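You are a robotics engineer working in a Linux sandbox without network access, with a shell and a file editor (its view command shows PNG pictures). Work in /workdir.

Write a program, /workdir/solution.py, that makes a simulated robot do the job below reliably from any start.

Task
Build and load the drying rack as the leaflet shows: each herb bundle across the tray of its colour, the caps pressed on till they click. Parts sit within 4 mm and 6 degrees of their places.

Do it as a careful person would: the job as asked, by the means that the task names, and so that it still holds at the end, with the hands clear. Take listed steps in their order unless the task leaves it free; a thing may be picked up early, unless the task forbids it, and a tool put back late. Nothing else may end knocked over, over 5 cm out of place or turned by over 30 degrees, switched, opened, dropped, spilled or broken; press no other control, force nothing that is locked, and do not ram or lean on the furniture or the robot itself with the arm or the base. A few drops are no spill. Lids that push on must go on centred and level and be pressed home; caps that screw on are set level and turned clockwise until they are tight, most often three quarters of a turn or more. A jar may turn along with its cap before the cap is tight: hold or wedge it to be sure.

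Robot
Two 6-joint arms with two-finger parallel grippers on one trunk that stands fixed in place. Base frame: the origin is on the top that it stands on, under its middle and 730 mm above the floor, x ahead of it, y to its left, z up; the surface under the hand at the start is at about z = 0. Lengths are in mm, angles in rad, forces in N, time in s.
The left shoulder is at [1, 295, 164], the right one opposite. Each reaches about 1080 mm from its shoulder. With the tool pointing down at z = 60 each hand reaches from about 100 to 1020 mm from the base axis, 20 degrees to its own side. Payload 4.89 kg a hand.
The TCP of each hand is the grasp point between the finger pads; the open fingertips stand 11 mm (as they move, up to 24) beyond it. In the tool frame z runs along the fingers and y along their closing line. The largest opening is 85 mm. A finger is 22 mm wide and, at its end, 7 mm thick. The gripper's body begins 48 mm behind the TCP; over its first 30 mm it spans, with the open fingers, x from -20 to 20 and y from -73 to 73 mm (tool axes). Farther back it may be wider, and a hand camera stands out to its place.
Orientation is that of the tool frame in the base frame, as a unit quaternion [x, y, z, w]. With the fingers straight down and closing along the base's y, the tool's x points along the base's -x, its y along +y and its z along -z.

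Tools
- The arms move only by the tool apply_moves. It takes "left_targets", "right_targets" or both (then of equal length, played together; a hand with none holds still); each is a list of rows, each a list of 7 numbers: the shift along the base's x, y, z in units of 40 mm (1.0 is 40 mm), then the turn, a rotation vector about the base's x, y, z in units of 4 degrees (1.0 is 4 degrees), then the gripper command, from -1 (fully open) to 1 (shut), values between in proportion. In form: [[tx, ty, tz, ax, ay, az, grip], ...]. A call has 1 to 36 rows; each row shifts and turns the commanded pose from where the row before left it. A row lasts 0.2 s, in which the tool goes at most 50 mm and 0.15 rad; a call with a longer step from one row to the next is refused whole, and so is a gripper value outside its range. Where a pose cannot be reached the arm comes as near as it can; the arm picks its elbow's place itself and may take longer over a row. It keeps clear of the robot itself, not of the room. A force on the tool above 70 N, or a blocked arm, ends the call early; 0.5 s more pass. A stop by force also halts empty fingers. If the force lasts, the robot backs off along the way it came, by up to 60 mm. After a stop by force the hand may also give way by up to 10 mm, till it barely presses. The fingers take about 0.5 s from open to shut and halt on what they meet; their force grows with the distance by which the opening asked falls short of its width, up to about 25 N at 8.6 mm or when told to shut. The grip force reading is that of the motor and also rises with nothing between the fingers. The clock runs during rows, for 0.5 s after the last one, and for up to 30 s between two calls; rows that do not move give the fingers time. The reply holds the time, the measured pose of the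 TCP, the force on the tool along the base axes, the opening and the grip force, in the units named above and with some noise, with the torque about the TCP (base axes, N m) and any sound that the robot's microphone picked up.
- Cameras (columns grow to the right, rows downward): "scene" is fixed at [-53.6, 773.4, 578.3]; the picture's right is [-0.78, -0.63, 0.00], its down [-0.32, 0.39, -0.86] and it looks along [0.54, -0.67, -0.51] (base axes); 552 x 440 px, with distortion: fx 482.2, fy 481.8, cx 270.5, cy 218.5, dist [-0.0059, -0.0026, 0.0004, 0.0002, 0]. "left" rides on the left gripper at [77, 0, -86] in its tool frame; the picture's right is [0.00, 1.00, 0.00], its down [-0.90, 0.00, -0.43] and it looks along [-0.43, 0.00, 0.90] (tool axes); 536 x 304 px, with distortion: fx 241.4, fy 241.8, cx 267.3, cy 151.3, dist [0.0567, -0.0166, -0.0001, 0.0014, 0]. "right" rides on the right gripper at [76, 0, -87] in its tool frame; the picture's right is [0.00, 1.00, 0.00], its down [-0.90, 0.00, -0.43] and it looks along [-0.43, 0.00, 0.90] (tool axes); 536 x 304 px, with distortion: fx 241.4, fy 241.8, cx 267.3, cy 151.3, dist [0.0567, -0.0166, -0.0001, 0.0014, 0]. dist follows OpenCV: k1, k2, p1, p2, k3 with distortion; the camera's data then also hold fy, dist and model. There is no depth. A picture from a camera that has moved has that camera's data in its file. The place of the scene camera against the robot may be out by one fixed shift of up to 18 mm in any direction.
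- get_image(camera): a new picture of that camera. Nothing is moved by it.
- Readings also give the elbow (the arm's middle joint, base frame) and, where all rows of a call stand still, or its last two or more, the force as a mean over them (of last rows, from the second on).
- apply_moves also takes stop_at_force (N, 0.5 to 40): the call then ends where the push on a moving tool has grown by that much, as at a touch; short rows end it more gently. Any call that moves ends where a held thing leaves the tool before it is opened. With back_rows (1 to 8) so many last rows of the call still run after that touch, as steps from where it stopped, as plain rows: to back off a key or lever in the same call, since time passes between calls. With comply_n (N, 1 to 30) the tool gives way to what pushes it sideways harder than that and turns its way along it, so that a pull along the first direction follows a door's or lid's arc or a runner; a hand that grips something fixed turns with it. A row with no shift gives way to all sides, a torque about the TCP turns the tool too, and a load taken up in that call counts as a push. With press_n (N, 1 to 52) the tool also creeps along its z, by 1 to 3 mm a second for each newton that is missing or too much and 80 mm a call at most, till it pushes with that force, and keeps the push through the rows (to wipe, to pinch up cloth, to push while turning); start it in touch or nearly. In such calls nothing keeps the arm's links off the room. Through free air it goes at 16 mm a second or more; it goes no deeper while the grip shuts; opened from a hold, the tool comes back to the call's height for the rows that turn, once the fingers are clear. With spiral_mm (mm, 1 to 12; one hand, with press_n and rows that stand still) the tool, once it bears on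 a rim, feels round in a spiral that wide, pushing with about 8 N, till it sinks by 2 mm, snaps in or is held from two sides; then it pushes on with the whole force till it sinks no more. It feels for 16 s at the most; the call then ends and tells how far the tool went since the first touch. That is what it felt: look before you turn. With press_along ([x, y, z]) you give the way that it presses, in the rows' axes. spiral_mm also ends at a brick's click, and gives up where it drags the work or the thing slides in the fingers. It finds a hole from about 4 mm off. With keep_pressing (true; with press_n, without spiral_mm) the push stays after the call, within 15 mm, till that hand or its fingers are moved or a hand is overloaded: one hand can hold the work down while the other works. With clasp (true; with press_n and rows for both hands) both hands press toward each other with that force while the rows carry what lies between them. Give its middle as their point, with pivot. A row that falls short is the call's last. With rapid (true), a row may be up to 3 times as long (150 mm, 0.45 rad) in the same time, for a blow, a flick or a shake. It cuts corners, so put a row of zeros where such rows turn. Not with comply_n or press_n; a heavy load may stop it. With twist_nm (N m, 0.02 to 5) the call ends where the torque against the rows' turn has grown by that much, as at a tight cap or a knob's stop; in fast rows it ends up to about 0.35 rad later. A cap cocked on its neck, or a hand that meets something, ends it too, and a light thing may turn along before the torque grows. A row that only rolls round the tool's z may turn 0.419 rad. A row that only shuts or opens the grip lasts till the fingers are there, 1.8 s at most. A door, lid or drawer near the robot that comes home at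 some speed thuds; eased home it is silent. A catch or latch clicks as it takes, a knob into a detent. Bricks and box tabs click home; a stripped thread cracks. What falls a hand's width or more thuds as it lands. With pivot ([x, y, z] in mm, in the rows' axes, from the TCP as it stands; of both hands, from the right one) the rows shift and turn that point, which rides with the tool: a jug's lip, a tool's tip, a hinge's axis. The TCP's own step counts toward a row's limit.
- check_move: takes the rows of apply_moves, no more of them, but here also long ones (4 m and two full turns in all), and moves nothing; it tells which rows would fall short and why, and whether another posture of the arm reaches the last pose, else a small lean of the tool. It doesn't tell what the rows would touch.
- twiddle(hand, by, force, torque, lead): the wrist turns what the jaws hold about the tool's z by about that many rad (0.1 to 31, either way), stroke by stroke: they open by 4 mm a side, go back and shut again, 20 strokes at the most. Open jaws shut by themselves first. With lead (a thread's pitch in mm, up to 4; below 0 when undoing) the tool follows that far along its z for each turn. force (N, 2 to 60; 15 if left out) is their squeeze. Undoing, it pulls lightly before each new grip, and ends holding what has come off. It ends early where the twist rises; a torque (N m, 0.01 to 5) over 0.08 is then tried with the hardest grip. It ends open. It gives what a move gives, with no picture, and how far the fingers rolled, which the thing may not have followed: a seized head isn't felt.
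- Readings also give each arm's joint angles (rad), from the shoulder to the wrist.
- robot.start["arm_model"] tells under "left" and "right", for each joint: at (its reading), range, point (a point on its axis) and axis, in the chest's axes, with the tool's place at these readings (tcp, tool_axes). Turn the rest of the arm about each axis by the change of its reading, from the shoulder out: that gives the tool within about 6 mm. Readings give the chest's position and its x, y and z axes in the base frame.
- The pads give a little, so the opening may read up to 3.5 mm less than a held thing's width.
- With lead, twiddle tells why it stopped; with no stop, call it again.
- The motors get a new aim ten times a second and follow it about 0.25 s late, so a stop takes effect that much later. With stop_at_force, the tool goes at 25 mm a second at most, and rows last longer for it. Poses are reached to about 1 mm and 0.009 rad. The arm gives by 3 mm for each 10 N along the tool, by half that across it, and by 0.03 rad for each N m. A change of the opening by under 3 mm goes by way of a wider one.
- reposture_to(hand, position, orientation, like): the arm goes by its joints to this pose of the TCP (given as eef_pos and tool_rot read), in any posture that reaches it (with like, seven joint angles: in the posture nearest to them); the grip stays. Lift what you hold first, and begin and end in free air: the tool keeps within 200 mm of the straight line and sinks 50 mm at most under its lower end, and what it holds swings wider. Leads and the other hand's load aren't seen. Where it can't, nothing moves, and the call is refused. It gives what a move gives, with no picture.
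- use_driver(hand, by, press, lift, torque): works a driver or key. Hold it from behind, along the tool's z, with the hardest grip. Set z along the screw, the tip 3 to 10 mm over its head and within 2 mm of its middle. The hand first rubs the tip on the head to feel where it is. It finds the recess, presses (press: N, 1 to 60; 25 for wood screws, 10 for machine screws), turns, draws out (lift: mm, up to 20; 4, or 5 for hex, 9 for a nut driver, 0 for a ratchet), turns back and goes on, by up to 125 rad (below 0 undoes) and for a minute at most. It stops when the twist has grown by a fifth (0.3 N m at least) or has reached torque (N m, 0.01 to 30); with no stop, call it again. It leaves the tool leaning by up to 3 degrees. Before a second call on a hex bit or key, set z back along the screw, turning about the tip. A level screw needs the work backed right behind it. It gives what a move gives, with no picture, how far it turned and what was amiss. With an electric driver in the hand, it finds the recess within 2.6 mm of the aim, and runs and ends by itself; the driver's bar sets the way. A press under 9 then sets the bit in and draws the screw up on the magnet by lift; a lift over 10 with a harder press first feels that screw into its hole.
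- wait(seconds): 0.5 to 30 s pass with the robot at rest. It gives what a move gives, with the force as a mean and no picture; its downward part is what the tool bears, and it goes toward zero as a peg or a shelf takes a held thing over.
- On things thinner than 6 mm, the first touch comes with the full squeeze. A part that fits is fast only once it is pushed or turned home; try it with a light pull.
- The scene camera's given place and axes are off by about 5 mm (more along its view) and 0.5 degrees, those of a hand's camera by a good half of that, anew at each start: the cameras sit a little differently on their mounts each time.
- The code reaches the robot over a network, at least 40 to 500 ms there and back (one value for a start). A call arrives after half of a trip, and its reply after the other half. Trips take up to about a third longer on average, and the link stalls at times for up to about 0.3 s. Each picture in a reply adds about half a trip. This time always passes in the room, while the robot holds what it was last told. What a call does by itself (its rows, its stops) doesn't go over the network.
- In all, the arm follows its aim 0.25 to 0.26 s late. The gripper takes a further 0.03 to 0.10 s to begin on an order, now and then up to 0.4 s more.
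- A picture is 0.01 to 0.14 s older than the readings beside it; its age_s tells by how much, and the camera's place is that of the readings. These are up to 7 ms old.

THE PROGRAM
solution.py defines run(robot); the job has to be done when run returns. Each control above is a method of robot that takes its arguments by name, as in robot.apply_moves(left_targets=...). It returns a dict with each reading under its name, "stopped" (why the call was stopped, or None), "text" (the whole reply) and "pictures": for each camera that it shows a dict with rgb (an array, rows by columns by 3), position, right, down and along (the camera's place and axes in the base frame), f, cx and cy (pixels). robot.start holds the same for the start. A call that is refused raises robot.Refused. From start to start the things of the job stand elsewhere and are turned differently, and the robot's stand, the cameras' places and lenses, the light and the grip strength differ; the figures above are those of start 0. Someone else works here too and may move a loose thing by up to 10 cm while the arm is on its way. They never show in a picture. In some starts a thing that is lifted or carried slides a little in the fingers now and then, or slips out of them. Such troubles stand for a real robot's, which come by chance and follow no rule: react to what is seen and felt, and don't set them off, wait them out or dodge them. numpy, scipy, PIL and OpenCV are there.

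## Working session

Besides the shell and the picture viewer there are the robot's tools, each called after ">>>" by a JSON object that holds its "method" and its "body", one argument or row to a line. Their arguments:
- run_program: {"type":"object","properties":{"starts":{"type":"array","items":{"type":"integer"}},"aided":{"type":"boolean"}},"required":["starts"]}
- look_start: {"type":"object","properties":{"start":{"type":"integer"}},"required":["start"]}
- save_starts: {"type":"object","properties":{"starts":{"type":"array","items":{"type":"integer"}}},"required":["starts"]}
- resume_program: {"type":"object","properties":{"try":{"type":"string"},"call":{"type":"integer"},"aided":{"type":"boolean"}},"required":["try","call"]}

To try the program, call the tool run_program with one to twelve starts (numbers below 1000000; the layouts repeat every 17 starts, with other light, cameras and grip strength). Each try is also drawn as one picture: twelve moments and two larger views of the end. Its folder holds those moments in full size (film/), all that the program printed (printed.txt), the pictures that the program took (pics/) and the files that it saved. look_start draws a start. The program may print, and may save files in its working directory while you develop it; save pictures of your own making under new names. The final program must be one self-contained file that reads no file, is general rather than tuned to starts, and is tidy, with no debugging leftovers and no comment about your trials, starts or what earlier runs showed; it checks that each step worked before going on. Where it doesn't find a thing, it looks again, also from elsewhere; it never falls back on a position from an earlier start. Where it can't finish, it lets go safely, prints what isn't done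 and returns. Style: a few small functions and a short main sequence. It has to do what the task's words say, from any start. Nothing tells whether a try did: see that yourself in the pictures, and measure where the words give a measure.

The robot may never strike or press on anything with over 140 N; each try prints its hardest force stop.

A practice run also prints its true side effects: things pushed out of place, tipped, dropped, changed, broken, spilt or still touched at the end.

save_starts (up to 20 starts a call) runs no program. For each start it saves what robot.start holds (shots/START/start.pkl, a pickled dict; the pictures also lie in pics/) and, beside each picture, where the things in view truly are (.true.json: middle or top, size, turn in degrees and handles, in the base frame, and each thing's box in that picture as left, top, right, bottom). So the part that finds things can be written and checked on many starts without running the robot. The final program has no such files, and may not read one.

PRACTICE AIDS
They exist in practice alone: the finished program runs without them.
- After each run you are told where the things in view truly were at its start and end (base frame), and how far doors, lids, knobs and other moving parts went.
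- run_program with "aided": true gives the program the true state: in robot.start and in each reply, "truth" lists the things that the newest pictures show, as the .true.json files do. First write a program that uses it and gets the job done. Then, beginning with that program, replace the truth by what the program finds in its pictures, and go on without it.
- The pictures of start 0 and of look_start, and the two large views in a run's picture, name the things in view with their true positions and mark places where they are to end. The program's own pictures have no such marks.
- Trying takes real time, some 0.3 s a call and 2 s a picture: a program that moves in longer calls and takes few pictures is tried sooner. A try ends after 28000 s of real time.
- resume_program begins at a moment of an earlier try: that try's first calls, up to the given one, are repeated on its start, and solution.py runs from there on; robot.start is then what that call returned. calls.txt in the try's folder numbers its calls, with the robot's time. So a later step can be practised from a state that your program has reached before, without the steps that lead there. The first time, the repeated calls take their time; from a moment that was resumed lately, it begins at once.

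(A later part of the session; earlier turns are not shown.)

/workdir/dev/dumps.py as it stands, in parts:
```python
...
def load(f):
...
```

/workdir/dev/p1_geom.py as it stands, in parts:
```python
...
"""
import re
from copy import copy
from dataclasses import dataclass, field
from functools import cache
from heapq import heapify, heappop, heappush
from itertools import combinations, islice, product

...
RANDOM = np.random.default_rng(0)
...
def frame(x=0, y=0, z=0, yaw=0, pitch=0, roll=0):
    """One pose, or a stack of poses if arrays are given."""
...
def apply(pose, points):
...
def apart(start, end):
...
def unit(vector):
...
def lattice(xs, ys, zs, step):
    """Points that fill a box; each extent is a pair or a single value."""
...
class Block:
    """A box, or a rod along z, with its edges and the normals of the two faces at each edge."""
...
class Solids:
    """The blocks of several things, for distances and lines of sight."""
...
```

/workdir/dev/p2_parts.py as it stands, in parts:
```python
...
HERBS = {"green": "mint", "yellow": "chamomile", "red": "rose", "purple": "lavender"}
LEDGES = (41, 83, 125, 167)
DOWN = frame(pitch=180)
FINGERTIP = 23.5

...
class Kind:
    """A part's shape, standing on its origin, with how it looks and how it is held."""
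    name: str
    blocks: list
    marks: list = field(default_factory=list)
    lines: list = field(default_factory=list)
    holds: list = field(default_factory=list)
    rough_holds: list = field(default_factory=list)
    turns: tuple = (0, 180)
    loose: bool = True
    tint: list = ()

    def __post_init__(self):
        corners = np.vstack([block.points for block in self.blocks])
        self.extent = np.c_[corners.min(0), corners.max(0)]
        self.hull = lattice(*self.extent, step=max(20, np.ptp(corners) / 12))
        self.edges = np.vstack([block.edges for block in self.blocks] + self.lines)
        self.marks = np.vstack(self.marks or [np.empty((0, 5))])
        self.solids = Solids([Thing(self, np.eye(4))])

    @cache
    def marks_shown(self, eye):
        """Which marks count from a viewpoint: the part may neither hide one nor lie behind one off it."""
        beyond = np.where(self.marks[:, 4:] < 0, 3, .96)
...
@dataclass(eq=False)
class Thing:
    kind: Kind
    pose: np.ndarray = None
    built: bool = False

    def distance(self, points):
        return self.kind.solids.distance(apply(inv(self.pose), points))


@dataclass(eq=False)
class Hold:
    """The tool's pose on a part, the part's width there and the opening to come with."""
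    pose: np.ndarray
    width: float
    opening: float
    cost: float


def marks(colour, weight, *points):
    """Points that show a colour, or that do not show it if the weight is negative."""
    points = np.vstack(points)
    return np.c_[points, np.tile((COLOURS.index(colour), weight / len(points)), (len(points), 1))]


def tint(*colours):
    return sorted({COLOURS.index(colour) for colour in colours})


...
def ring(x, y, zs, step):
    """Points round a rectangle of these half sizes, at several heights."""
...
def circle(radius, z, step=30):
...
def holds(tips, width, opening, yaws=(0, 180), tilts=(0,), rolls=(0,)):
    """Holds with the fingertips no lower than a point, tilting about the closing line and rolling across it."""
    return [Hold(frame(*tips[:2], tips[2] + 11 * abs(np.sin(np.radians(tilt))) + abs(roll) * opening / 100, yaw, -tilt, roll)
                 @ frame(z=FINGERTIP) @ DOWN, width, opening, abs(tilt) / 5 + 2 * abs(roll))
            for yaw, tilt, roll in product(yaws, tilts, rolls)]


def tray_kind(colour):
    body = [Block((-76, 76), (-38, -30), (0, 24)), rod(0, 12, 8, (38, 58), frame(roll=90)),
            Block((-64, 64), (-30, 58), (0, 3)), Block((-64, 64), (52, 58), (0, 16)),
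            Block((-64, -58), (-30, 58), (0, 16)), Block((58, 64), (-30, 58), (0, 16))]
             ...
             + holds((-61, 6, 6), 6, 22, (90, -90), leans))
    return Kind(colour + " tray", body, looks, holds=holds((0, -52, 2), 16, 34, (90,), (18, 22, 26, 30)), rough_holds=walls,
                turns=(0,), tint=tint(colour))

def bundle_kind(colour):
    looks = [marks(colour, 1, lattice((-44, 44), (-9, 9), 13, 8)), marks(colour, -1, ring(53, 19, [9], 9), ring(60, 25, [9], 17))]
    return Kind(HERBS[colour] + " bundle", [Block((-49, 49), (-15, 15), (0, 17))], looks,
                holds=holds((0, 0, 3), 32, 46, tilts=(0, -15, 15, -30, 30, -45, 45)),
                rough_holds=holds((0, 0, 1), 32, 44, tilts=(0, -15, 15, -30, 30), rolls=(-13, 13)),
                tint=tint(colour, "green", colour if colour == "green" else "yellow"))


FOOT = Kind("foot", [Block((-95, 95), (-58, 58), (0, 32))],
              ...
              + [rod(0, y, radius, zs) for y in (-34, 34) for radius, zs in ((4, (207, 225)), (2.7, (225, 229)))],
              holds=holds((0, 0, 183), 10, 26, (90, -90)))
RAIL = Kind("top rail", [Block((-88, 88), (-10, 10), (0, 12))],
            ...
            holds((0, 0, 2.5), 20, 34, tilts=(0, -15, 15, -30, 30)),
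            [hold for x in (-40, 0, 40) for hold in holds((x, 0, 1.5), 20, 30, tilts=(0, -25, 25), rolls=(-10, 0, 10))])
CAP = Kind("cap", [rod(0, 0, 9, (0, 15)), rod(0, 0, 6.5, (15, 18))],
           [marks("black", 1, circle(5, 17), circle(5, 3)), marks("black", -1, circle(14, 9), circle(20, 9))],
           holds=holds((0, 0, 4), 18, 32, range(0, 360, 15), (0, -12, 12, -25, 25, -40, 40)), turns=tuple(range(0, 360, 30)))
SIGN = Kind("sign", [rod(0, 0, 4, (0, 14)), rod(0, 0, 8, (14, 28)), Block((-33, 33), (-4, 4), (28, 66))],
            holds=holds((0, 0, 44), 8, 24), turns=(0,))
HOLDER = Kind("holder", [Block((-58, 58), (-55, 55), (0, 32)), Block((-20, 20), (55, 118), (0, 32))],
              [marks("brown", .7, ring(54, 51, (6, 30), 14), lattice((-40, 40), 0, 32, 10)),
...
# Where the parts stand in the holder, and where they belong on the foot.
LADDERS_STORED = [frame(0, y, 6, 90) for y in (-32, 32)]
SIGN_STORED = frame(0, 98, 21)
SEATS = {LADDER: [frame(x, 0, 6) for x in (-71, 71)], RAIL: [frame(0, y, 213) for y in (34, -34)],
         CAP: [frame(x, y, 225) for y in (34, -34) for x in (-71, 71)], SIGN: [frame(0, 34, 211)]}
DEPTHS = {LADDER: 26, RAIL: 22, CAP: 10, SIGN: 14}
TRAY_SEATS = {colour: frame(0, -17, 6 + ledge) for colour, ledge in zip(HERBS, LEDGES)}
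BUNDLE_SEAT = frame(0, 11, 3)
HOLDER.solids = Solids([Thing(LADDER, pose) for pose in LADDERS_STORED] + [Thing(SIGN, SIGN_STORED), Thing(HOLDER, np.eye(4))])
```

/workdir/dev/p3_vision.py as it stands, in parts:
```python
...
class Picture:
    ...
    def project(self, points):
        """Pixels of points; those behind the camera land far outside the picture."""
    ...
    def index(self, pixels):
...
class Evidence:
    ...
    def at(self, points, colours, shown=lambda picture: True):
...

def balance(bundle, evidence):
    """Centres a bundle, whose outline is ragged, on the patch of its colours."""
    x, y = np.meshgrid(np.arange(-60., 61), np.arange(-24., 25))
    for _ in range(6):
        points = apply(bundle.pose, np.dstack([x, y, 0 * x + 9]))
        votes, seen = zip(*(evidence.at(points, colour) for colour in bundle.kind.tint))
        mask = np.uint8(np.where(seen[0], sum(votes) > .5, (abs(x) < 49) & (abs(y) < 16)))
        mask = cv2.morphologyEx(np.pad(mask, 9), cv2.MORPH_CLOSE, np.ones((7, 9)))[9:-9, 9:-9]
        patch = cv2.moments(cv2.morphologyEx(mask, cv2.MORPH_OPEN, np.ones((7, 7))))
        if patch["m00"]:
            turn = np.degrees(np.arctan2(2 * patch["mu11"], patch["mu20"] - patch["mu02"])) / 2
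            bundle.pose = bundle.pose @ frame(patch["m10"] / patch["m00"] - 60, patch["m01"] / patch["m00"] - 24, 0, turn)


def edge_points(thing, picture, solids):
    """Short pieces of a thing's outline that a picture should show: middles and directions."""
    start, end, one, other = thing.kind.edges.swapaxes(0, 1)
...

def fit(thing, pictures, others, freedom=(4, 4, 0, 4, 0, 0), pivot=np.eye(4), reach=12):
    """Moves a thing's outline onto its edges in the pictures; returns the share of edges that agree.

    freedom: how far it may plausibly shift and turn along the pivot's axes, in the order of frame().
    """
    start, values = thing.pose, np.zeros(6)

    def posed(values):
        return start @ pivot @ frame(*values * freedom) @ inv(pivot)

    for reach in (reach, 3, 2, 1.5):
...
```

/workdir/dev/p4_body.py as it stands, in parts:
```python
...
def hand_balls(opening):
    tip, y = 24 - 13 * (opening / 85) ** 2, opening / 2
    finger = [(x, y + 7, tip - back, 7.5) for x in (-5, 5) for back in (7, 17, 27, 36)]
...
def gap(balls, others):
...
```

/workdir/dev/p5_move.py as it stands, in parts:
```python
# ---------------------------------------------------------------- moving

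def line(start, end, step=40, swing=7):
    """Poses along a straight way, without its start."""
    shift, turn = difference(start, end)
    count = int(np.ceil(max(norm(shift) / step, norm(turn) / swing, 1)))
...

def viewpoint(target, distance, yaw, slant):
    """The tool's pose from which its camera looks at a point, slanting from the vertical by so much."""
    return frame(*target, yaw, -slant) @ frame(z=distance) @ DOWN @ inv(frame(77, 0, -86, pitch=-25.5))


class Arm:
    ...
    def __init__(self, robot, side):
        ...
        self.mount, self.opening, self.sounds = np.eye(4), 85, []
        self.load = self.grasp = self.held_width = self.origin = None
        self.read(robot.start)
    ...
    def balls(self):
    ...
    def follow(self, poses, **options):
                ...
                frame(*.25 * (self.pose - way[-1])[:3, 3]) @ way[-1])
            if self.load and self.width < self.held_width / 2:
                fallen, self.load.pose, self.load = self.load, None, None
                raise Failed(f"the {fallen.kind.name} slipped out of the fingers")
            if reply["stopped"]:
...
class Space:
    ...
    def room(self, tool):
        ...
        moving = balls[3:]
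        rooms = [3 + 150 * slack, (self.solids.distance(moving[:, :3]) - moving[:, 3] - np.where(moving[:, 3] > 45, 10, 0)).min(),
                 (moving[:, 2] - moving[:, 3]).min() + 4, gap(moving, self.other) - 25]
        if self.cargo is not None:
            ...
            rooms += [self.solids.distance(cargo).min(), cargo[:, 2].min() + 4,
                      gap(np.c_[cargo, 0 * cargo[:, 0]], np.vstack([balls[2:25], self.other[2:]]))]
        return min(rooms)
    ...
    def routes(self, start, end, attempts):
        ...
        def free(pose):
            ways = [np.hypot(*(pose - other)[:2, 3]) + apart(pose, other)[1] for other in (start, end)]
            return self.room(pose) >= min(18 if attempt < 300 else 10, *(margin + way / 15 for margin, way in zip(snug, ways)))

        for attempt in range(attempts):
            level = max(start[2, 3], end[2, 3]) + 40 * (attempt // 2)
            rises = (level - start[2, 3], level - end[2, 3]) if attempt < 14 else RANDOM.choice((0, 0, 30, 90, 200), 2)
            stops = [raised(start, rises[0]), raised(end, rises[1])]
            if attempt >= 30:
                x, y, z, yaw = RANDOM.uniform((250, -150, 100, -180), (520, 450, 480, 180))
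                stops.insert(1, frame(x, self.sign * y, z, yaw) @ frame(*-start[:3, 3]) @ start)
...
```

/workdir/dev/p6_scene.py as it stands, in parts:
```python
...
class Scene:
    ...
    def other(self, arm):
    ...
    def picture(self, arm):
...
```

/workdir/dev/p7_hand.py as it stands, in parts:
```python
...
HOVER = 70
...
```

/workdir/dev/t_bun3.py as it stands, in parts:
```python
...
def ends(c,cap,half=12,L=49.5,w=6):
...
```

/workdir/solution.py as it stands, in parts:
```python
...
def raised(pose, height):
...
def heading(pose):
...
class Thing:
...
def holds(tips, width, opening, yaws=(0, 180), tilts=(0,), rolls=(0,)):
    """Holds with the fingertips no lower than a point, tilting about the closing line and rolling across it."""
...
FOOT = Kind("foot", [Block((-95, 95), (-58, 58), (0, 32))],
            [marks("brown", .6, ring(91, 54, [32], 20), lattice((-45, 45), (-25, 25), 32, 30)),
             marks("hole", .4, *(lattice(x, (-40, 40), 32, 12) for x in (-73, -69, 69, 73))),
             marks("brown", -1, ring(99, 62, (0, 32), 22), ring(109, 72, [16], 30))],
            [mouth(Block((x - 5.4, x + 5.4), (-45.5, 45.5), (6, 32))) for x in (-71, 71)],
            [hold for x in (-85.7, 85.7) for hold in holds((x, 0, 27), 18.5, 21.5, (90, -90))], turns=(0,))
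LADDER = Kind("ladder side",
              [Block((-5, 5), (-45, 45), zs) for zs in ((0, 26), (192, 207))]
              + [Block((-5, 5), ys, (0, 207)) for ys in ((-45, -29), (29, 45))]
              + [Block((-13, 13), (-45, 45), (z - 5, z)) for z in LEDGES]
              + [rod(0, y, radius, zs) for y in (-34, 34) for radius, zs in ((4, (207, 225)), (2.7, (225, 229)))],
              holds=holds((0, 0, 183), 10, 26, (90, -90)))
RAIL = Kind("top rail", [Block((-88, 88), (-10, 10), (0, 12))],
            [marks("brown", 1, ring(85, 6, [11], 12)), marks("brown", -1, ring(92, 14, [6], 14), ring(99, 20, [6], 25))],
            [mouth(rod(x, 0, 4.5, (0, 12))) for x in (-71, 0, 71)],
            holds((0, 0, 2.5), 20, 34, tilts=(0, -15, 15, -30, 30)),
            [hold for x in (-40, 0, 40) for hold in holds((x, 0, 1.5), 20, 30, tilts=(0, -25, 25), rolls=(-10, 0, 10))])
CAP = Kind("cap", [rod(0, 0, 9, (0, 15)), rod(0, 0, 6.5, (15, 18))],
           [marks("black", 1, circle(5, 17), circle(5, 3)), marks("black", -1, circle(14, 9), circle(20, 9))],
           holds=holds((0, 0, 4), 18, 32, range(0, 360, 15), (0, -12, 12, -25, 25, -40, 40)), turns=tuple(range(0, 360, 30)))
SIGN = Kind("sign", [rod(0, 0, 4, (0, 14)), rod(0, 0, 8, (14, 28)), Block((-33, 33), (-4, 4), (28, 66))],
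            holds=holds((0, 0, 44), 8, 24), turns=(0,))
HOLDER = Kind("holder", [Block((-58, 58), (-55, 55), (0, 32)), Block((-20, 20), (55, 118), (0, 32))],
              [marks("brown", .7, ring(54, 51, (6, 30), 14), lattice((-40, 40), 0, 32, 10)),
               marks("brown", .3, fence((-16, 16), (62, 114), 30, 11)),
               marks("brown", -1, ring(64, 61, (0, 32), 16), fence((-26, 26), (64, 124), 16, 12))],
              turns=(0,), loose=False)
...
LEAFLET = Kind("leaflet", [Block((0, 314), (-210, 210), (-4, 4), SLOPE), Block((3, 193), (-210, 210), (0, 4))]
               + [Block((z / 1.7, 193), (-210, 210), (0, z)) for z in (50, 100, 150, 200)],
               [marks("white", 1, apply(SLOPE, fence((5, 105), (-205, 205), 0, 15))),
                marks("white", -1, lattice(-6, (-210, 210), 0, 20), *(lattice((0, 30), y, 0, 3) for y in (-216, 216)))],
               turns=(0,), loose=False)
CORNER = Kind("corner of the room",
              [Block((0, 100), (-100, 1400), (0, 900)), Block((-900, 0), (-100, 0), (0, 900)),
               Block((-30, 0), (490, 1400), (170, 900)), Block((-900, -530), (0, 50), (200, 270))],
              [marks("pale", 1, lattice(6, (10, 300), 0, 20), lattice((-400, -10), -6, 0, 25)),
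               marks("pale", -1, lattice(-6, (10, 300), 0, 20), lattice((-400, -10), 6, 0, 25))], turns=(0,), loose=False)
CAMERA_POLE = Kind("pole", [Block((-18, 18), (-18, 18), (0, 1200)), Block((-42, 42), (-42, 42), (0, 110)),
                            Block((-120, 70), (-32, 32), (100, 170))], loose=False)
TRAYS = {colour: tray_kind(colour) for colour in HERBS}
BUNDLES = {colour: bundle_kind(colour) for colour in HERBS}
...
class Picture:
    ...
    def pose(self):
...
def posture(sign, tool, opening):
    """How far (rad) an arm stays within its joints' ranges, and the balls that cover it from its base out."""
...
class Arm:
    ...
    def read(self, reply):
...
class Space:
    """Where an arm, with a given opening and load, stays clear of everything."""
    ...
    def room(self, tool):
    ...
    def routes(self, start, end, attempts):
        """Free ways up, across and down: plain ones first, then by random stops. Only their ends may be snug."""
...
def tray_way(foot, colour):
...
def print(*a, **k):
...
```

View /tmp/a.png

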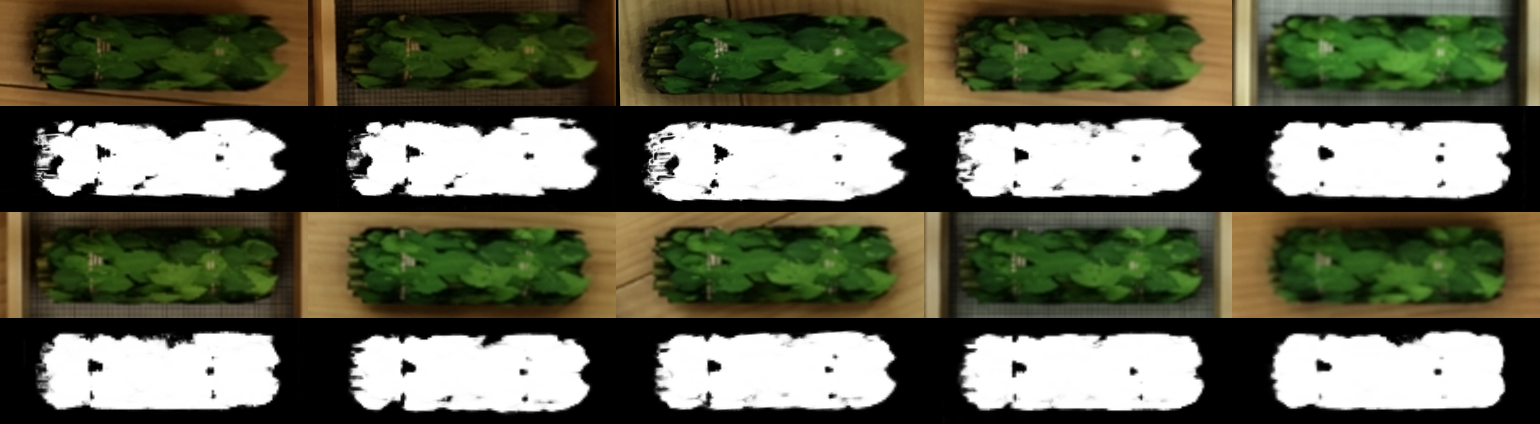

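```bash
cd /workdir/runs; grep -l -i "force" 01[45]_*/printed.txt | head -3; grep -H -i "hardest\|force stop" 01[45]_*/*.txt | grep -v calls.txt | cut -c1-160 | head -5; for r in 015_* 014_*; do grep -H "PRINT" $r/log.txt | cut -c1-150 | head -7; done | head -50; grep -H "grasp.*bundle.*16[0-9]\. *\]" 015*/log.txt | cut -c1-140 | head -20
```

```text
014_start4/log.txt:[349 601s]    reply: the right forearm leant on something, up to 37 N | hardest press of base, trunk or arm so far: 37 N
014_start4/log.txt:[350 602s]    reply: the right forearm leant on something, up to 76 N | hardest press of base, trunk or arm so far: 75 N | stops so far: 1 | 
014_start4/log.txt:[351 604s]    reply: hardest press of base, trunk or arm so far: 75 N | stops so far: 1
014_start4/log.txt:[352 605s]    reply: hardest press of base, trunk or arm so far: 75 N | stops so far: 1
014_start4/log.txt:[354 610s]    reply: hardest press of base, trunk or arm so far: 75 N | stops so far: 1
015_start10/log.txt:[162 302s] PRINT Trying again: the fingers did not get the cap
015_start10/log.txt:[673 1114s] PRINT The rack is built and loaded.
015_start12/log.txt:[255 467s] PRINT Trying again: the fingers did not get the cap
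015_start12/log.txt:[559 1003s] PRINT Trying again: the right arm has no free way
015_start12/log.txt:[736 1313s] PRINT The rack is built and loaded.
015_start14/log.txt:[401 727s] PRINT Trying again: the yellow tray caught on the rack
015_start14/log.txt:[505 894s] PRINT Trying again: the yellow tray caught on the rack
015_start14/log.txt:[608 1063s] PRINT Trying again: the yellow tray caught on the rack
015_start14/log.txt:[697 1197s] PRINT Not finished: the left arm has no free way
015_start15/log.txt:[165 284s] PRINT Trying again: the fingers did not get the top rail
015_start15/log.txt:[527 902s] PRINT Trying again: the yellow tray caught on the rack
015_start15/log.txt:[578 985s] PRINT Trying again: the fingers did not get the chamomile bundle
015_start15/log.txt:[619 1047s] PRINT Trying again: the fingers did not get the chamomile bundle
015_start15/log.txt:[658 1111s] PRINT Not finished: the fingers did not get the chamomile bundle
015_start16/log.txt:[672 1289s] PRINT The rack is built and loaded.
015_start2/log.txt:[712 1341s] PRINT The rack is built and loaded.
015_start21/log.txt:[176 342s] PRINT Trying again: the fingers did not get the cap
015_start21/log.txt:[251 480s] PRINT Trying again: the cap is out of reach
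015_start21/log.txt:[541 1032s] PRINT Trying again: something is under the red tray
015_start21/log.txt:[796 1511s] PRINT The rack is built and loaded.
015_start5/log.txt:[80 170s] PRINT Trying again: the ladder side is stuck above its seat
015_start5/log.txt:[209 400s] PRINT Trying again: the top rail slipped out of the fingers
015_start5/log.txt:[249 472s] PRINT Trying again: the fingers did not get the top rail
015_start5/log.txt:[289 546s] PRINT Trying again: the fingers did not get the top rail
015_start5/log.txt:[331 622s] PRINT Not finished: the fingers did not get the top rail
015_start6/log.txt:[388 629s] PRINT Trying again: the green tray caught on the rack
015_start6/log.txt:[526 843s] PRINT Trying again: the green tray caught on the rack
015_start6/log.txt:[575 928s] PRINT Trying again: the fingers did not get the mint bundle
015_start6/log.txt:[615 993s] PRINT Not finished: the fingers did not get the mint bundle
015_start7/log.txt:[85 162s] PRINT Trying again: the ladder side slipped out of the fingers
015_start8/log.txt:[359 751s] PRINT Trying again: the yellow tray caught on the rack
015_start8/log.txt:[461 958s] PRINT Trying again: the yellow tray caught on the rack
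015_start8/log.txt:[508 1050s] PRINT Trying again: the fingers did not get the chamomile bundle
015_start8/log.txt:[549 1123s] PRINT Not finished: the fingers did not get the chamomile bundle
015_start9/log.txt:[354 646s] PRINT Trying again: the chamomile bundle slipped out of the fingers
015_start9/log.txt:[674 1180s] PRINT The rack is built and loaded.
014_start0/log.txt:[438 748s] PRINT Trying again: the yellow tray is not where it was
014_start0/log.txt:[701 1188s] PRINT The rack is built and loaded.
014_start1/log.txt:[208 373s] PRINT Trying again: the cap is not where it was
014_start1/log.txt:[320 540s] PRINT Not finished: not found: cap
014_start11/log.txt:[350 668s] PRINT Trying again: the yellow tray is not where it was
014_start11/log.txt:[408 769s] PRINT Trying again: the yellow tray is not where it was
014_start11/log.txt:[459 862s] PRINT Trying again: the yellow tray is not where it was
014_start11/log.txt:[513 964s] PRINT Not finished: the yellow tray is not where it was
014_start13/log.txt:[485 866s] PRINT Trying again: the fingers met something at the red tray
014_start13/log.txt:[641 1129s] PRINT The rack is built and loaded.
014_start3/log.txt:[98 174s] PRINT Trying again: the ladder side slipped out of the fingers
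014_start4/log.txt:[243 429s] PRINT Trying again: the fingers did not get the cap
014_start4/log.txt:[350 602s] PRINT Trying again: the right arm did not get through: stopped in row 2 (right hand): the arm was blocked (forearm on so
014_start4/log.txt:[385 665s] PRINT Trying again: the right arm did not get through: stopped in row 31 (right hand): the arm was blocked (forearm on s
015_start14/log.txt:[281 507s]   grasp mint bundle right [ 11.4   5.3  32.   -0.   30.  167. ] w 32.8
015_start14/log.txt:[452 811s]   grasp chamomile bundle left [-11.4  -5.3  32.  180.   30.  167. ] w 33.0
015_start14/log.txt:[556 977s]   grasp chamomile bundle left [-11.4  -5.3  32.  180.   30.  167. ] w 33.3
015_start14/log.txt:[657 1146s]   grasp chamomile bundle left [ 11.4   5.3  32.   -0.   30.  167. ] w 33.5
015_start2/log.txt:[301 578s]   grasp mint bundle right [  -5.9   -5.3   31.7    0.   -15.  -167. ] w 32.7
015_start6/log.txt:[442 722s]   grasp mint bundle right [ 11.4  -5.3  32.  180.  -30.  167. ] w 33.2
015_start8/log.txt:[410 845s]   grasp chamomile bundle left [ 11.4  -5.3  32.  180.  -30.  167. ] w 33.5
```

```bash
cd /workdir/runs; grep -H "reply: .*stop" 015*/log.txt | grep -v "so far: [0-9]*$" | cut -c1-260 | head -6; echo; grep -A8 "\[452 " 015_start14/log.txt | cut -c1-200 | head -12; echo; grep -B9 -A2 "no free way" 015_start12/log.txt | cut -c1-220; echo; grep -B6 -A1 "no free way" 015_start14/log.txt | cut -c1-220; echo; grep -B7 "stuck above" 015_start5/log.txt | cut -c1-200; echo;  grep -B3 -A8 "did not get the top rail" 015_start15/log.txt | cut -c1-200
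```

```text
015_start5/log.txt:[197 375s]    reply: stopped in row 6 (left hand): the held thing left the tool; the commanded pose is now the measured one
015_start6/log.txt:[614 992s]    reply: stopped in row 1 (right hand): the force on the tool passed its limit at 70 N (the readings are from after the stop); the commanded pose is now the measured one
015_start7/log.txt:[74 144s]    reply: head pan, tilt: [-0.047, 1.068] | stopped in row 6 (left hand): the held thing left the tool; the commanded pose is now the measured one
015_start9/log.txt:[343 632s]    reply: stopped in row 6 (left hand): the held thing left the tool; the commanded pose is now the measured one

[452 811s]   grasp chamomile bundle left [-11.4  -5.3  32.  180.   30.  167. ] w 33.0
[460 824s]   touch 3 False [   0.5 -440.4   -1.5  -53.6    0.3    0.3] [ 0.  -0.5  0.4] 33.0
[466 829s]   find chamomile bundle 1 OK [0.83, 1.0] 0.29 [460.6 375.2   0.  122.4] err [-1.4  2.2 -0.5] yaw 0.4 truetilt 0 d038_find
[472 838s]   grasp chamomile bundle left [ -6.1   0.   28.5 180.   15.  180. ] w 31.9
[476 844s]   find yellow tray 1 OK [0.75, 0.81] 0.27 [186.4 223.3   0.  136.1] err [-1.6  2.3  0. ] yaw 0.1 truetilt 0 d039_find
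[478 848s]   touch 3 True [ 258.7 -245.5    3.8  -37.     0.2    0.4] [0.9 0.8 1. ] 31.9
[485 864s]   find yellow tray 1 OK [0.55, 0.98] 0.3 [187.9 221.7   0.  135.8] err [-0.1  0.7  0. ] yaw -0.2 truetilt 0 d040_find
[485 864s]   find chamomile bundle 1 OK [0.78, 1.0] 0.3 [180.2 214.4   3.  135.9] err [-0.8  0.4 -1.5] yaw -0.1 truetilt 0 d041_find
[488 870s]   rack 0.47 [-0.3  3.  -0.1] err [-0.5  0.9 -0. ] yaw -0.2 truetilt 0 d042_rack

[520 944s]   find rose bundle 1 OK [0.61, 1.0] 0.38 [ 432.7 -243.6    0.  -115.8] err [ 0.7 -1.6 -0.5] yaw 0.2 truetilt 0 d044_find
[529 957s]   grasp rose bundle right [  0.    0.   26.5 180.    0.  180. ] w 32.0
[533 964s]   find red tray 1 OK [0.58, 0.75] 0.28 [236.9 -62.2   0.  -57. ] err [ 0.9 -0.2 -0. ] yaw -0.0 truetilt 0 d045_find
[537 971s]   touch 3 True [  98.8 -143.9    3.6   39.3   -0.2    0.4] [ 0.1 -0.3  1.4] 32.0
[543 978s]   find red tray 1 OK [0.79, 0.98] 0.37 [236.9 -62.1   0.  -57. ] err [ 0.9 -0.1  0. ] yaw -0.0 truetilt 0 d046_find
[543 978s]   find rose bundle 1 OK [0.63, 1.0] 0.37 [247.7 -56.6   3.  -56.1] err [ 0.7 -1.6 -1.5] yaw 0.9 truetilt 0 d047_find
[546 985s]   rack 0.73 [ 0.7  0.8 -0. ] err [ 0.8 -1.  -0. ] yaw -0.3 truetilt 0 d048_rack
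[549 988s]   find red tray 1 OK [0.96, 0.82] 0.45 [237.  -62.3   0.  -57.3] err [ 1.  -0.3  0. ] yaw -0.3 truetilt 0 d049_find
[558 1001s]   grasp red tray right [  -0.   -59.3   27.7  -90.    18.  -180. ] w 15.9
[559 1003s] PRINT Trying again: the right arm has no free way
[564 1017s]   touch 3 True [ 103.6 -155.     0.9   39.2    0.3    0.4] [-0.1  0.5 -0.4] 15.9
[599 1079s]   rack 0.75 [ 0.1  0.4 -0.1] err [ 1.3 -1.1 -0. ] yaw -0.4 truetilt 0 d050_rack

[692 1197s]    check: left hand would fall short: row 9, 10, 11, 12 (row 9: the arm would meet the robot's body; short by 5.0 mm and 0.017 rad; no clear posture reaches the last pose from here; it does with the tool turn
[693 1197s]    check: left hand would fall short: row 20, 21, 22, 23, 24, 25, 26 (row 20: joint 6 at its end (1 is at the shoulder); short by 6.0 mm and 0.157 rad; no clear posture reaches the last pose from here; it doe
[694 1197s]    check: left hand would fall short: row 10, 11, 12, 13 (row 10: the arm would meet the robot's body; short by 4.0 mm and 0.0 rad; no clear posture reaches the last pose from here; it does with the tool turn
[695 1197s]    check: left hand would fall short: row 21, 22, 23, 24, 25, 26, 27 (row 21: joint 6 at its end (1 is at the shoulder); short by 12.0 mm and 0.279 rad; no clear posture reaches the last pose from here; it do
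[696 1197s]    check: left hand would fall short: row 13, 14, 15 (row 13: the arm would meet the robot's body; short by 34.0 mm and 0.0 rad; no clear posture reaches the last pose from here; it does with the tool turned 
[697 1197s]    check: left hand would fall short: row 21, 22, 23, 24, 25, 26, 27, 28 (row 21: joint 6 at its end (1 is at the shoulder); short by 6.0 mm and 0.157 rad; no clear posture reaches the last pose from here; it
[697 1197s] PRINT Not finished: the left arm has no free way
[697 1197s] real time 1849.2254061698914

[59 127s] STATE 59_mount_ladderside
[64 146s]   find ladder side 1 OK  0.58 [437.3  72.4   6.   90.2] err [-0.7 -0.6 -0.5] yaw 0.2 truetilt 0 d001_find
[72 158s]   grasp ladder side left [  0.    0.  206.5 -90.    0.  180. ] w 9.4
[77 164s]   rack 0.65 [ 0.5  0.1 -0.3] err [ 0.6 -0.1 -0. ] yaw 0.3 truetilt 0 
[77 164s]   load 0.62 [-0.2 -0.5 -2.2 -0.2 -0.  -0.1] err [-0.1 -0.4  4.3] yaw 0.2 truetilt 0 w 9.9 d002_load
[79 169s]   touch 3 True [-70.3   0.6  10.2 180.    0.1  -0.1] [0.1 0.6 0.6] 9.9
[80 170s]   touch 6 True [-70.3   0.4  10.2 180.    0.1  -0.1] [0.3 0.4 0.9] 9.9
[80 170s] PRINT Trying again: the ladder side is stuck above its seat

[149 255s]   touch 6 False [ -1.4  33.3 215.2   0.    0.   -0. ] [-0.2  0.6  1.5] 19.8
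[151 258s] STATE 151_mount_toprail
[157 273s]   find top rail 1 OK [0.95, 1.0] 0.64 [192.5 131.7   0.    4.2] err [-0.5  0.7 -0. ] yaw 0.2 truetilt 0 d009_find
[165 284s] PRINT Trying again: the fingers did not get the top rail
[194 327s]   find top rail 8 NO [-0.01, 1.0] 0.19 [192.5 131.7   0.    4.2] err [-89.5  40.7  -0. ] yaw -1.8 truetilt 0 
[194 327s]   find top rail 8 OK [0.61, 1.0] 0.76 [ 281.9   90.6    0.  -173.8] err [-0.1 -0.4  0. ] yaw 0.2 truetilt 0 
[197 335s]   find top rail 1 OK [0.86, 1.0] 0.69 [ 281.5   90.     0.  -173.8] err [-0.5 -1.   0. ] yaw 0.2 truetilt 0 d010_find
[203 344s]   grasp top rail left [  0.   0.  26. 180.   0. 180.] w 20.1
[210 353s]   rack 0.64 [-0.5 -1.  -0.2] err [-0.3 -0.3  0. ] yaw 0.2 truetilt 0 
[210 353s]   load 0.74 [-0.   0.7 -0.2 -0.  -0.   0.1] err [-0.5 -0.6 -0.2] yaw 0.0 truetilt 0 w 20.1 d011_load
[214 359s]   touch 3 True [  0.2 -35.3 212.8 179.8   0.2   0.2] [-1.6  0.9  0.3] 20.1
[215 360s]   touch 6 True [  0.1 -34.9 212.7 179.8   0.2   0.2] [ 0.7 -0.3  1.4] 20.1
```

```bash
cd /workdir/dev; grep -B14 "check: left hand would fall short: row 9, 10" ../runs/015_start14/log.txt | cut -c1-170 | tail -8; grep -E "^ *(68[5-9]|69[0-3])[ :.]" ../runs/015_start14/calls.txt | cut -c1-200; cat > /tmp/t1.py <<'E'
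exec(open('/workdir/solution.py').read().split('# ======== development hook')[0])
import pickle,glob,types
np.set_printoptions(precision=1,suppress=True)
kinds={k.name:k for k in [CAMERA_POLE,CORNER,LEAFLET,FOOT,RAIL,HOLDER,CAP,LADDER,SIGN,*TRAYS.values(),*BUNDLES.values()]}
d=pickle.load(open('/workdir/runs/015_start12/d049_find.pkl','rb')); th=[Thing(kinds[n],p,b) for n,p,b in d['things'] if p is not None]
tray=next(t for t in th if t.kind.name=='red tray'); foot=next(t for t in th if t.kind is FOOT); o=[t for t in th if t is not tray]
arm=types.SimpleNamespace(sign=-1); h=tray.kind.holds[0]; a=raised(tray.pose@h.pose,70); b=tray_way(foot.pose,'red')[0]@h.pose
print(foot.pose[:3,3],heading(foot.pose),a[:3,3],heading(a),b[:3,3],heading(b))
for op in (0,16):
    S=Space(arm,op,o,None,tray,inv(h.pose)); print(S.room(a),S.room(b),posture(-1,a,op)[0],posture(-1,b,op)[0],[next(S.routes(a,b,n),None) is not None for n in (30,120,120,120,120,600)])
E
python3 /tmp/t1.py
```

```text
[671 1170s]   find chamomile bundle 1 OK [0.76, 1.0] 0.3 [454.  322.2   0.  -47.5] err [-0.   0.2 -0.5] yaw 0.5 truetilt 0 d054_find
[676 1178s]   grasp chamomile bundle left [  6.1   0.   28.5 180.  -15.  180. ] w 32.1
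[680 1183s]   find yellow tray 1 OK [0.46, 0.6] 0.39 [179.1 214.3   0.  137.3] err [ 0.1  0.3 -0. ] yaw 0.3 truetilt 0 d055_find
[682 1187s]   touch 3 True [ 266.6 -240.2    4.2  144.3    0.2    0.2] [-0.2  0.   0.1] 32.1
[688 1193s]   find yellow tray 1 OK [0.54, 0.96] 0.39 [179.5 213.9   0.  137.4] err [ 0.5 -0.1 -0. ] yaw 0.4 truetilt 0 d056_find
[688 1193s]   find chamomile bundle 1 OK [0.73, 1.0] 0.39 [171.  208.    3.  -43.4] err [-1.   1.  -1.5] yaw -0.4 truetilt 0 d057_find
[691 1197s]   rack 0.47 [-0.1  2.4 -0.2] err [-1.   1.9 -0. ] yaw -0.6 truetilt 0 d058_rack
[692 1197s]    check: left hand would fall short: row 9, 10, 11, 12 (row 9: the arm would meet the robot's body; short by 5.0 mm and 0.017 rad; no clear posture reaches t
685 1191.2 s apply_moves
686 1191.2 s check_move
687 1192.8 s apply_moves
688 1192.8 s get_image
689 1193.1 s check_move
690 1197.4 s apply_moves
691 1197.5 s get_image
692 1197.7 s check_move
693 1197.8 s check_move
[401.8  25.    0. ] -96.29946436789274 [187.1 -94.2  97.7] -147.34194011780835 [226.7  44.3 168.7] 173.70053563210723
21.1221923828125 13.9999695 0.17829938146398572 0.7537710322187277 [True, True, True, False, True, True]
21.1221923828125 13.9999695 0.17829938146398572 0.7537710322187277 [True, False, True, True, True, True]
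```

```bash
cd /workdir/dev; mkdir -p bak1; cp p*.py bak1/; python3 - <<'E'
import re
def sub(f, a, b, n=1):
    s=open(f).read(); assert s.count(a)>=1, (f,a); open(f,'w').write(s.replace(a,b) if n==0 else s.replace(a,b,n))
sub('p1_geom.py','import re\nfrom copy import copy','import re\nfrom contextlib import suppress\nfrom copy import copy')
sub('p1_geom.py','from heapq import heapify, heappop, heappush\n','')
sub('p1_geom.py','from itertools import combinations, islice, product','from itertools import chain, combinations, islice, product')
f='p2_parts.py'
sub(f,'''    """A part's shape, standing on its origin, with how it looks and how it is held."""''',
'''    """A part's shape, standing on its origin, with how it looks and how it is held.

    rough_holds only serve to move it aside; rests are the other ways that it can lie, and pinches the holds for those.
    turns are those about its z that leave it the same.
    """''')
sub(f,'''    turns: tuple = (0, 180)
''','''    pinches: list = field(default_factory=list)
    rests: list = ()
    turns: tuple = (0, 180)
''')
sub(f,'''        self.hull = lattice(*self.extent, step=max(20, np.ptp(corners) / 12))
''','''        self.middle, self.size = self.extent.mean(1), np.ptp(corners, axis=0).max()
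        self.hull = lattice(*self.extent, step=max(20, self.size / 12))
        self.rests = [raised(turn, -apply(turn, corners)[:, 2].min()) for turn in (np.eye(4), *self.rests)]
''')
sub(f,'''class Thing:
    kind: Kind
    pose: np.ndarray = None
    built: bool = False

    def distance(self, points):
        return self.kind.solids.distance(apply(inv(self.pose), points))
''','''class Thing:
    """A thing in the room; its pose is None while that is unknown. With two doubts it may have fallen over."""
    kind: Kind
    pose: np.ndarray = None
    built: bool = False
    last_seen: np.ndarray = None
    doubts: int = 0

    @property
    def middle(self):
        return apply(self.pose, [self.kind.middle])[0]

    @property
    def upright(self):
        return self.pose[2, 2] > .99

    def holds(self, rough=False):
        return self.kind.holds + self.kind.rough_holds * rough + self.kind.pinches * (not self.upright)

    def distance(self, points):
        return self.kind.solids.distance(apply(inv(self.pose), points))

    def lose(self, doubts=0):
        self.doubts += doubts
        if self.pose is not None:
            self.last_seen, self.pose = self.middle, None
''')
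sub(f,'''    return [Hold(frame(*tips[:2], tips[2] + 11 * abs(np.sin(np.radians(tilt))) + abs(roll) * opening / 100, yaw, -tilt, roll)
                 @ frame(z=FINGERTIP) @ DOWN, width, opening, abs(tilt) / 5 + 2 * abs(roll))
            for yaw, tilt, roll in product(yaws, tilts, rolls)]
''','''    return [Hold(frame(z=11 * abs(np.sin(np.radians(tilt))) + abs(roll) * opening / 100) @ frame(*tips, yaw, -tilt, roll)
                 @ frame(z=FINGERTIP) @ DOWN, width, opening, abs(tilt) / 5 + 2 * abs(roll))
            for yaw, tilt, roll in product(yaws, tilts, rolls)]


def fingertip(opening):
    """How far the fingertips stand beyond the TCP."""
    return 24 - 13 * (opening / 85) ** 2


def pinches(places, width, opening, depth, angles):
    """Holds that close along the y of some poses, come at angles to their z and reach so deep beyond their origins."""
    return [Hold(place @ frame(pitch=angle) @ frame(z=fingertip(width) - depth, yaw=yaw) @ DOWN, width, opening, 40)
            for place, angle, yaw in product(places, angles, (0, 180))]
''')
sub(f,'Block((-64, 64), (-30, 58), (0, 3))','Block((-64, 64), (-30, 58), (0, 4))')
sub(f,'''    return Kind(colour + " tray", body, looks, holds=holds((0, -52, 2), 16, 34, (90,), (18, 22, 26, 30)), rough_holds=walls,
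                turns=(0,), tint=tint(colour))''','''    return Kind(colour + " tray", body, looks, holds=holds((0, -50, .8), 16, 34, (90,), (12, 18)), rough_holds=walls,
                turns=(0,), tint=tint(colour))''')
sub(f,'''    looks = [marks(colour, 1, lattice((-44, 44), (-9, 9), 13, 8)), marks(colour, -1, ring(53, 19, [9], 9), ring(60, 25, [9], 17))]
    return Kind(HERBS[colour] + " bundle", [Block((-49, 49), (-15, 15), (0, 17))], looks,
                holds=holds((0, 0, 3), 32, 46, tilts=(0, -15, 15, -30, 30, -45, 45)),
                rough_holds=holds((0, 0, 1), 32, 44, tilts=(0, -15, 15, -30, 30), rolls=(-13, 13)),
''','''    looks = [marks(colour, 1, lattice((-44, 44), (-9, 9), 13, 8)),
             marks(colour, -1, ring(53, 19, [9], 9), ring(60, 25, [9], 17))]
    return Kind(HERBS[colour] + " bundle", [Block((-50, 50), (-16, 16), (0, 18))], looks,
                holds=holds((0, 0, 3), 32, 46, tilts=(0, -15, 15, -30, 30, -45, 45)),
                rough_holds=holds((0, 0, 4), 32, 44, tilts=(0, -15, 15, -30, 30), rolls=(-13, 13)),
                pinches=holds((0, 0, 14), 32, 40),
''')
sub(f,'''              holds=holds((0, 0, 183), 10, 26, (90, -90)))''','''              holds=holds((0, 0, 183), 10, 26, (90, -90)),
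              pinches=holds((0, 0, 188), 10, 26, (90, -90), (0, -20, 20, -40, 40))
              + pinches([frame(0, 37 * side, z, yaw) for side, z in WINDOWS for yaw in (0, 180)], 16, 32, 7, (70, 90, 110))
              + pinches([frame(0, 37 * side, z, 90 * side) for side, z in WINDOWS], 10, 26, 7, (70, 90, 110)),
              rests=[frame(pitch=90), frame(roll=90)])''')
sub(f,'LEDGES = (41, 83, 125, 167)\n','LEDGES = (41, 83, 125, 167)\nWINDOWS = list(product((-1, 1), (59.5, 101.5, 143.5)))\n')
sub(f,'''            [hold for x in (-40, 0, 40) for hold in holds((x, 0, 1.5), 20, 30, tilts=(0, -25, 25), rolls=(-10, 0, 10))])''',
'''            [hold for x in (-40, 0, 40) for hold in holds((x, 0, 1.5), 20, 30, tilts=(0, -25, 25), rolls=(-10, 0, 10))],
            pinches([frame(x, 0, 6, roll=roll) for x in (-25, 0, 25) for roll in (-90, 90)], 12, 20, -2.5, (0,)),
            [frame(roll=90)])''')
sub(f,'''           holds=holds((0, 0, 4), 18, 32, range(0, 360, 15), (0, -12, 12, -25, 25, -40, 40)), turns=tuple(range(0, 360, 30)))''',
'''           holds=holds((0, 0, 4), 18, 32, range(0, 360, 15), (0, -12, 12, -25, 25, -40, 40)),
           pinches=pinches(frame(z=13, yaw=range(0, 360, 30)), 18, 32, 2.5, (65, 80))
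           + pinches(frame(z=8, yaw=range(0, 360, 30)), 18, 32, 0, (135,)),
           rests=[frame(pitch=90), frame(pitch=180)], turns=tuple(range(0, 360, 30)))''')
sub(f,'''            holds=holds((0, 0, 44), 8, 24), turns=(0,))''','''            holds=holds((0, 0, 44), 8, 24), pinches=pinches(frame(z=54, yaw=(90, -90)), 66, 80, 2, (75, 90)),
            rests=[frame(roll=90)], turns=(0,))''')
sub(f,'''TRAY_SEATS = {colour: frame(0, -17, 6 + ledge) for colour, ledge in zip(HERBS, LEDGES)}
BUNDLE_SEAT = frame(0, 11, 3)
HOLDER.solids = Solids([Thing(LADDER, pose) for pose in LADDERS_STORED] + [Thing(SIGN, SIGN_STORED), Thing(HOLDER, np.eye(4))])
''','''TRAY_SEATS = {colour: frame(0, -17, 5 + ledge) for colour, ledge in zip(HERBS, LEDGES)}
BUNDLE_SEAT, BUNDLE_PLAY = frame(0, 11, 4), 8
PUSHING_HOLDS = holds((0, -51, 2), 16, 34, (90,), (26, 32, 38))
HOLDER.solids = Solids([Thing(kind, place) for kind, place in STORED] + [Thing(HOLDER, np.eye(4))])
''')
sub(f,'''LADDERS_STORED = [frame(0, y, 6, 90) for y in (-32, 32)]
SIGN_STORED = frame(0, 98, 21)
''','''STORED = [(LADDER, frame(0, -32, 6, 90)), (LADDER, frame(0, 32, 6, 90)), (SIGN, frame(0, 98, 21))]
''')
sub('p4_body.py','    tip, y = 24 - 13 * (opening / 85) ** 2, opening / 2','    tip, y = fingertip(opening), opening / 2')

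f='p3_vision.py'
s=open(f).read()
a=s.index('def balance('); b=s.index('def edge_points(')
s=s[:a]+'''def balance(bundle, evidence):
    """Centres a bundle, whose outline is ragged, on the patch of its colours: along it by the two ends."""
    x, y = np.meshgrid(np.arange(-57., 58), np.arange(-24., 25))
    for _ in range(6):
        points = apply(bundle.pose, np.dstack([x, y, 0 * x + 14]))
        votes, seen = zip(*(evidence.at(points, colour) for colour in bundle.kind.tint))
        share = np.where(seen[0], sum(votes), (abs(x) < 50) & (abs(y) < 16))
        mask = cv2.morphologyEx(np.pad(np.uint8(share > .5), 9), cv2.MORPH_CLOSE, np.ones((7, 9)))[9:-9, 9:-9]
        patch = cv2.moments(cv2.morphologyEx(mask, cv2.MORPH_OPEN, np.ones((7, 7))))
        filled = np.minimum(share[12:-12].mean(0) / .3, 1)
        if patch["m00"]:
            turn = np.degrees(np.arctan2(2 * patch["mu11"], patch["mu20"] - patch["mu02"])) / 2
            bundle.pose = bundle.pose @ frame((filled[-14:] - filled[:14]).sum() / 2, patch["m01"] / patch["m00"] - 24, 0, turn)


'''+s[b:]
s=s.replace('''def fit(thing, pictures, others, freedom=(4, 4, 0, 4, 0, 0), pivot=np.eye(4), reach=12):
    """Moves a thing's outline onto its edges in the pictures; returns the share of edges that agree.

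    freedom: how far it may plausibly shift and turn along the pivot's axes, in the order of frame().
    """
    start, values = thing.pose, np.zeros(6)

    def posed(values):
        return start @ pivot @ frame(*values * freedom) @ inv(pivot)
''','''def fit(thing, pictures, others, freedom=(4, 4, 0, 4, 0, 0), pivot=None, reach=12):
    """Moves a thing's outline onto its edges in the pictures; returns the share of edges that agree.

    freedom: how far it may plausibly shift and turn, in the order of frame(), about a pivot or else its middle.
    """
    start, values = thing.pose, np.zeros(6)
    pivot = frame(*thing.middle) if pivot is None else pivot

    def posed(values):
        return pivot @ frame(*values * freedom) @ inv(pivot) @ start
''')
s=s.rstrip('\n')+'''


def surface_points(pictures):
    """Points on what the first picture shows, at the distances where pictures taken beside it agree with it best."""
    def blurred(image, size):
        return cv2.GaussianBlur(image, (0, 0), size)

    def power(image):
        return blurred(cv2.transform(image * image, np.ones((1, 3))), 1.6)

    first, (height, width) = pictures[0], pictures[0].robot.shape
    cells = np.dstack(np.meshgrid(np.arange(3.5, width, 8), np.arange(3.5, height, 8)))
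    rays = first.rays(cells.reshape(-1, 2)).reshape(*cells.shape[:2], 3)
    details = [(blurred(each.roots, .6) - blurred(each.roots, 2)) * (each.robot[..., None] < 0) for each in pictures]
    best, reach = np.zeros((2, height, width), np.float32)
    for distance in 1 / np.linspace(1 / 720, 1 / 150, 200):
        places = [np.float32(each.project(apply(first.pose, rays * distance))) for each in pictures]
        views = [cv2.remap(detail, cv2.resize(pixels, (width, height)), None, cv2.INTER_LINEAR)
                 for detail, pixels in zip(details, places)]
        match = power(sum(views)) / len(views) / (sum(map(power, views)) + .03)
        reach[match > best] = distance
        best = np.maximum(best, match)
    points = apply(first.pose, cv2.resize(rays, (width, height)) * reach[..., None])
    return points[cv2.erode(np.uint8((best > .7) & (points[..., 2] > 5)), np.ones((3, 3))) > 0]


def lay_into(kind, points, rest, freedom):
    """Poses near a rest that put a part's surface on many of some points, each with the share of those."""
    middle = apply(rest, [kind.middle])[0]

    def posed(values):
        return frame(*values.T) @ frame(*-middle) @ rest

    def score(values, slack):
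        misses = kind.solids.distance(np.vstack(apply(inv(posed(values)), points)))
        return np.exp(-(misses / slack) ** 2).reshape(len(values), -1).mean(1)

    values = RANDOM.normal(size=(1500, 6)) * (0, 0, 0, 180, 25, 25) * (freedom > 0)
    values[:, :3] = RANDOM.choice(points, 1500) - apply(posed(values), RANDOM.choice(kind.hull, (1500, 1)))[:, 0]
    if not freedom[2]:
        values[:, 2] = middle[2]
    values = values[np.argsort(-score(values, kind.size / 15 + 3))[:12]]
    for spread in np.geomspace(kind.size / 12, .7, 14):
        tries = np.vstack([[values], values + RANDOM.normal(0, spread / 3, (24, 12, 6)) * freedom])
        scores = score(np.vstack(tries), spread + 2.5).reshape(25, 12)
        values = tries[scores.argmax(0), np.arange(12)]
    return zip(posed(values), scores.max(0))


def hollowness(pose, pictures):
    """How much darker than its rim the middle of a cap's underside looks, if the cap has that pose."""
    def brightness(picture, radius):
        return picture.roots[picture.index(picture.project(apply(pose, circle(radius, 0))))].mean()

    facing = [picture for picture in pictures if unit(apply(inv(pose), [picture.pose[:3, 3]]))[0, 2] < -.35]
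    return np.mean([1 - brightness(picture, 2) / brightness(picture, 6.5) for picture in facing] or .08)


'''
open(f,'w').write(s)

f='p5_move.py'
sub(f,'''        self.load = self.grasp = self.held_width = self.origin = None''','''        self.load = self.hold = self.grasp = self.origin = None''')
sub(f,'''            if self.load and self.width < self.held_width / 2:
                fallen, self.load.pose, self.load = self.load, None, None
                raise''','''            if self.load and self.width < self.hold.width / 2:
                fallen, self.load = self.load, None
                fallen.lose(doubts=2)
                raise''')
sub(f,'''def viewpoint(target, distance, yaw, slant):
    """The tool's pose from which its camera looks at a point, slanting from the vertical by so much."""
    return frame(*target, yaw, -slant) @ frame(z=distance) @ DOWN @ inv(frame(77, 0, -86, pitch=-25.5))
''','''def viewpoint(target, distance, yaw, slant, step=(0, 0)):
    """The tool's pose from which its camera looks at a point, or a step beside it, slanting from the vertical."""
    return frame(*target, yaw, -slant) @ frame(*step, distance) @ DOWN @ inv(frame(77, 0, -86, pitch=-25.5))


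def approach(tool):
    """The empty hand's last poses on its way to a hold: it comes from above and then along its fingers."""
    return [raised(tool @ frame(z=-45), HOVER - 45), tool @ frame(z=-32), tool]
''')
sub(f,'# ---------------------------------------------------------------- moving\n','# ---------------------------------------------------------------- moving\n\nHOVER = 70\n\n')
sub(f,'np.vstack([balls[2:25], self.other[2:]]))]','np.vstack([balls[2:25], self.other[2:]])) - 20]')
sub(f,'''            rises = (level - start[2, 3], level - end[2, 3]) if attempt < 14 else RANDOM.choice((0, 0, 30, 90, 200), 2)
            stops = [raised(start, rises[0]), raised(end, rises[1])]
            if attempt >= 30:
''','''            rises = (level - start[2, 3], level - end[2, 3]) if attempt < 14 else RANDOM.choice((0, 0, 30, 60, 90, 200), 2)
            stops = [raised(start, rises[0]), raised(end, rises[1])]
            if attempt >= 30 and attempt % 3:
''')
sub(f,'''            ways = [np.hypot(*(pose - other)[:2, 3]) + apart(pose, other)[1] for other in (start, end)]
            return self.room(pose) >= min(18 if attempt < 300 else 10, *(margin + way / 15 for margin, way in zip(snug, ways)))
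''','''            ways = [np.hypot(*(pose - other)[:2, 3]) + apart(pose, other)[1] for other in (start, end)]
            return self.room(pose) >= min(18 if attempt < 300 else 10, *(snug + np.divide(ways, 15)))
''')
sub(f,'''        rooms = [3 + 150 * slack, (self.solids.distance(moving[:, :3]) - moving[:, 3] - np.where(moving[:, 3] > 45, 10, 0)).min(),
                 (moving[:, 2] - moving[:, 3]).min() + 4, gap(moving, self.other) - 25]''','''        to_things = self.solids.distance(moving[:, :3]) - moving[:, 3] - np.where(moving[:, 3] > 45, 10, 0)
        rooms = [3 + 150 * slack, to_things.min(), (moving[:, 2] - moving[:, 3]).min() + 4, gap(moving, self.other) - 25]''')
E
sed -n 1,12p p5_move.py; tail -c 200 p3_vision.py | cat -A | tail -4; tail -c 100 p2_parts.py | cat -A | tail -3
```

```text
# ---------------------------------------------------------------- moving

HOVER = 70


def line(start, end, step=40, swing=7):
    """Poses along a straight way, without its start."""
    shift, turn = difference(start, end)
    count = int(np.ceil(max(norm(shift) / step, norm(turn) / swing, 1)))
    shares = np.arange(1, count + 1)[:, None] / count
    return list(rigid(start[:3, 3] + shares * shift,
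                      Rotation.from_rotvec(shares * turn, degrees=True) * Rotation.from_matrix(start[:3, :3])))
cture for picture in pictures if unit(apply(inv(pose), [picture.pose[:3, 3]]))[0, 2] < -.35]$
    return np.mean([1 - brightness(picture, 2) / brightness(picture, 6.5) for picture in facing] or .08)$
$
$
LDER.solids = Solids([Thing(kind, place) for kind, place in STORED] + [Thing(HOLDER, np.eye(4))])$
$
$
```

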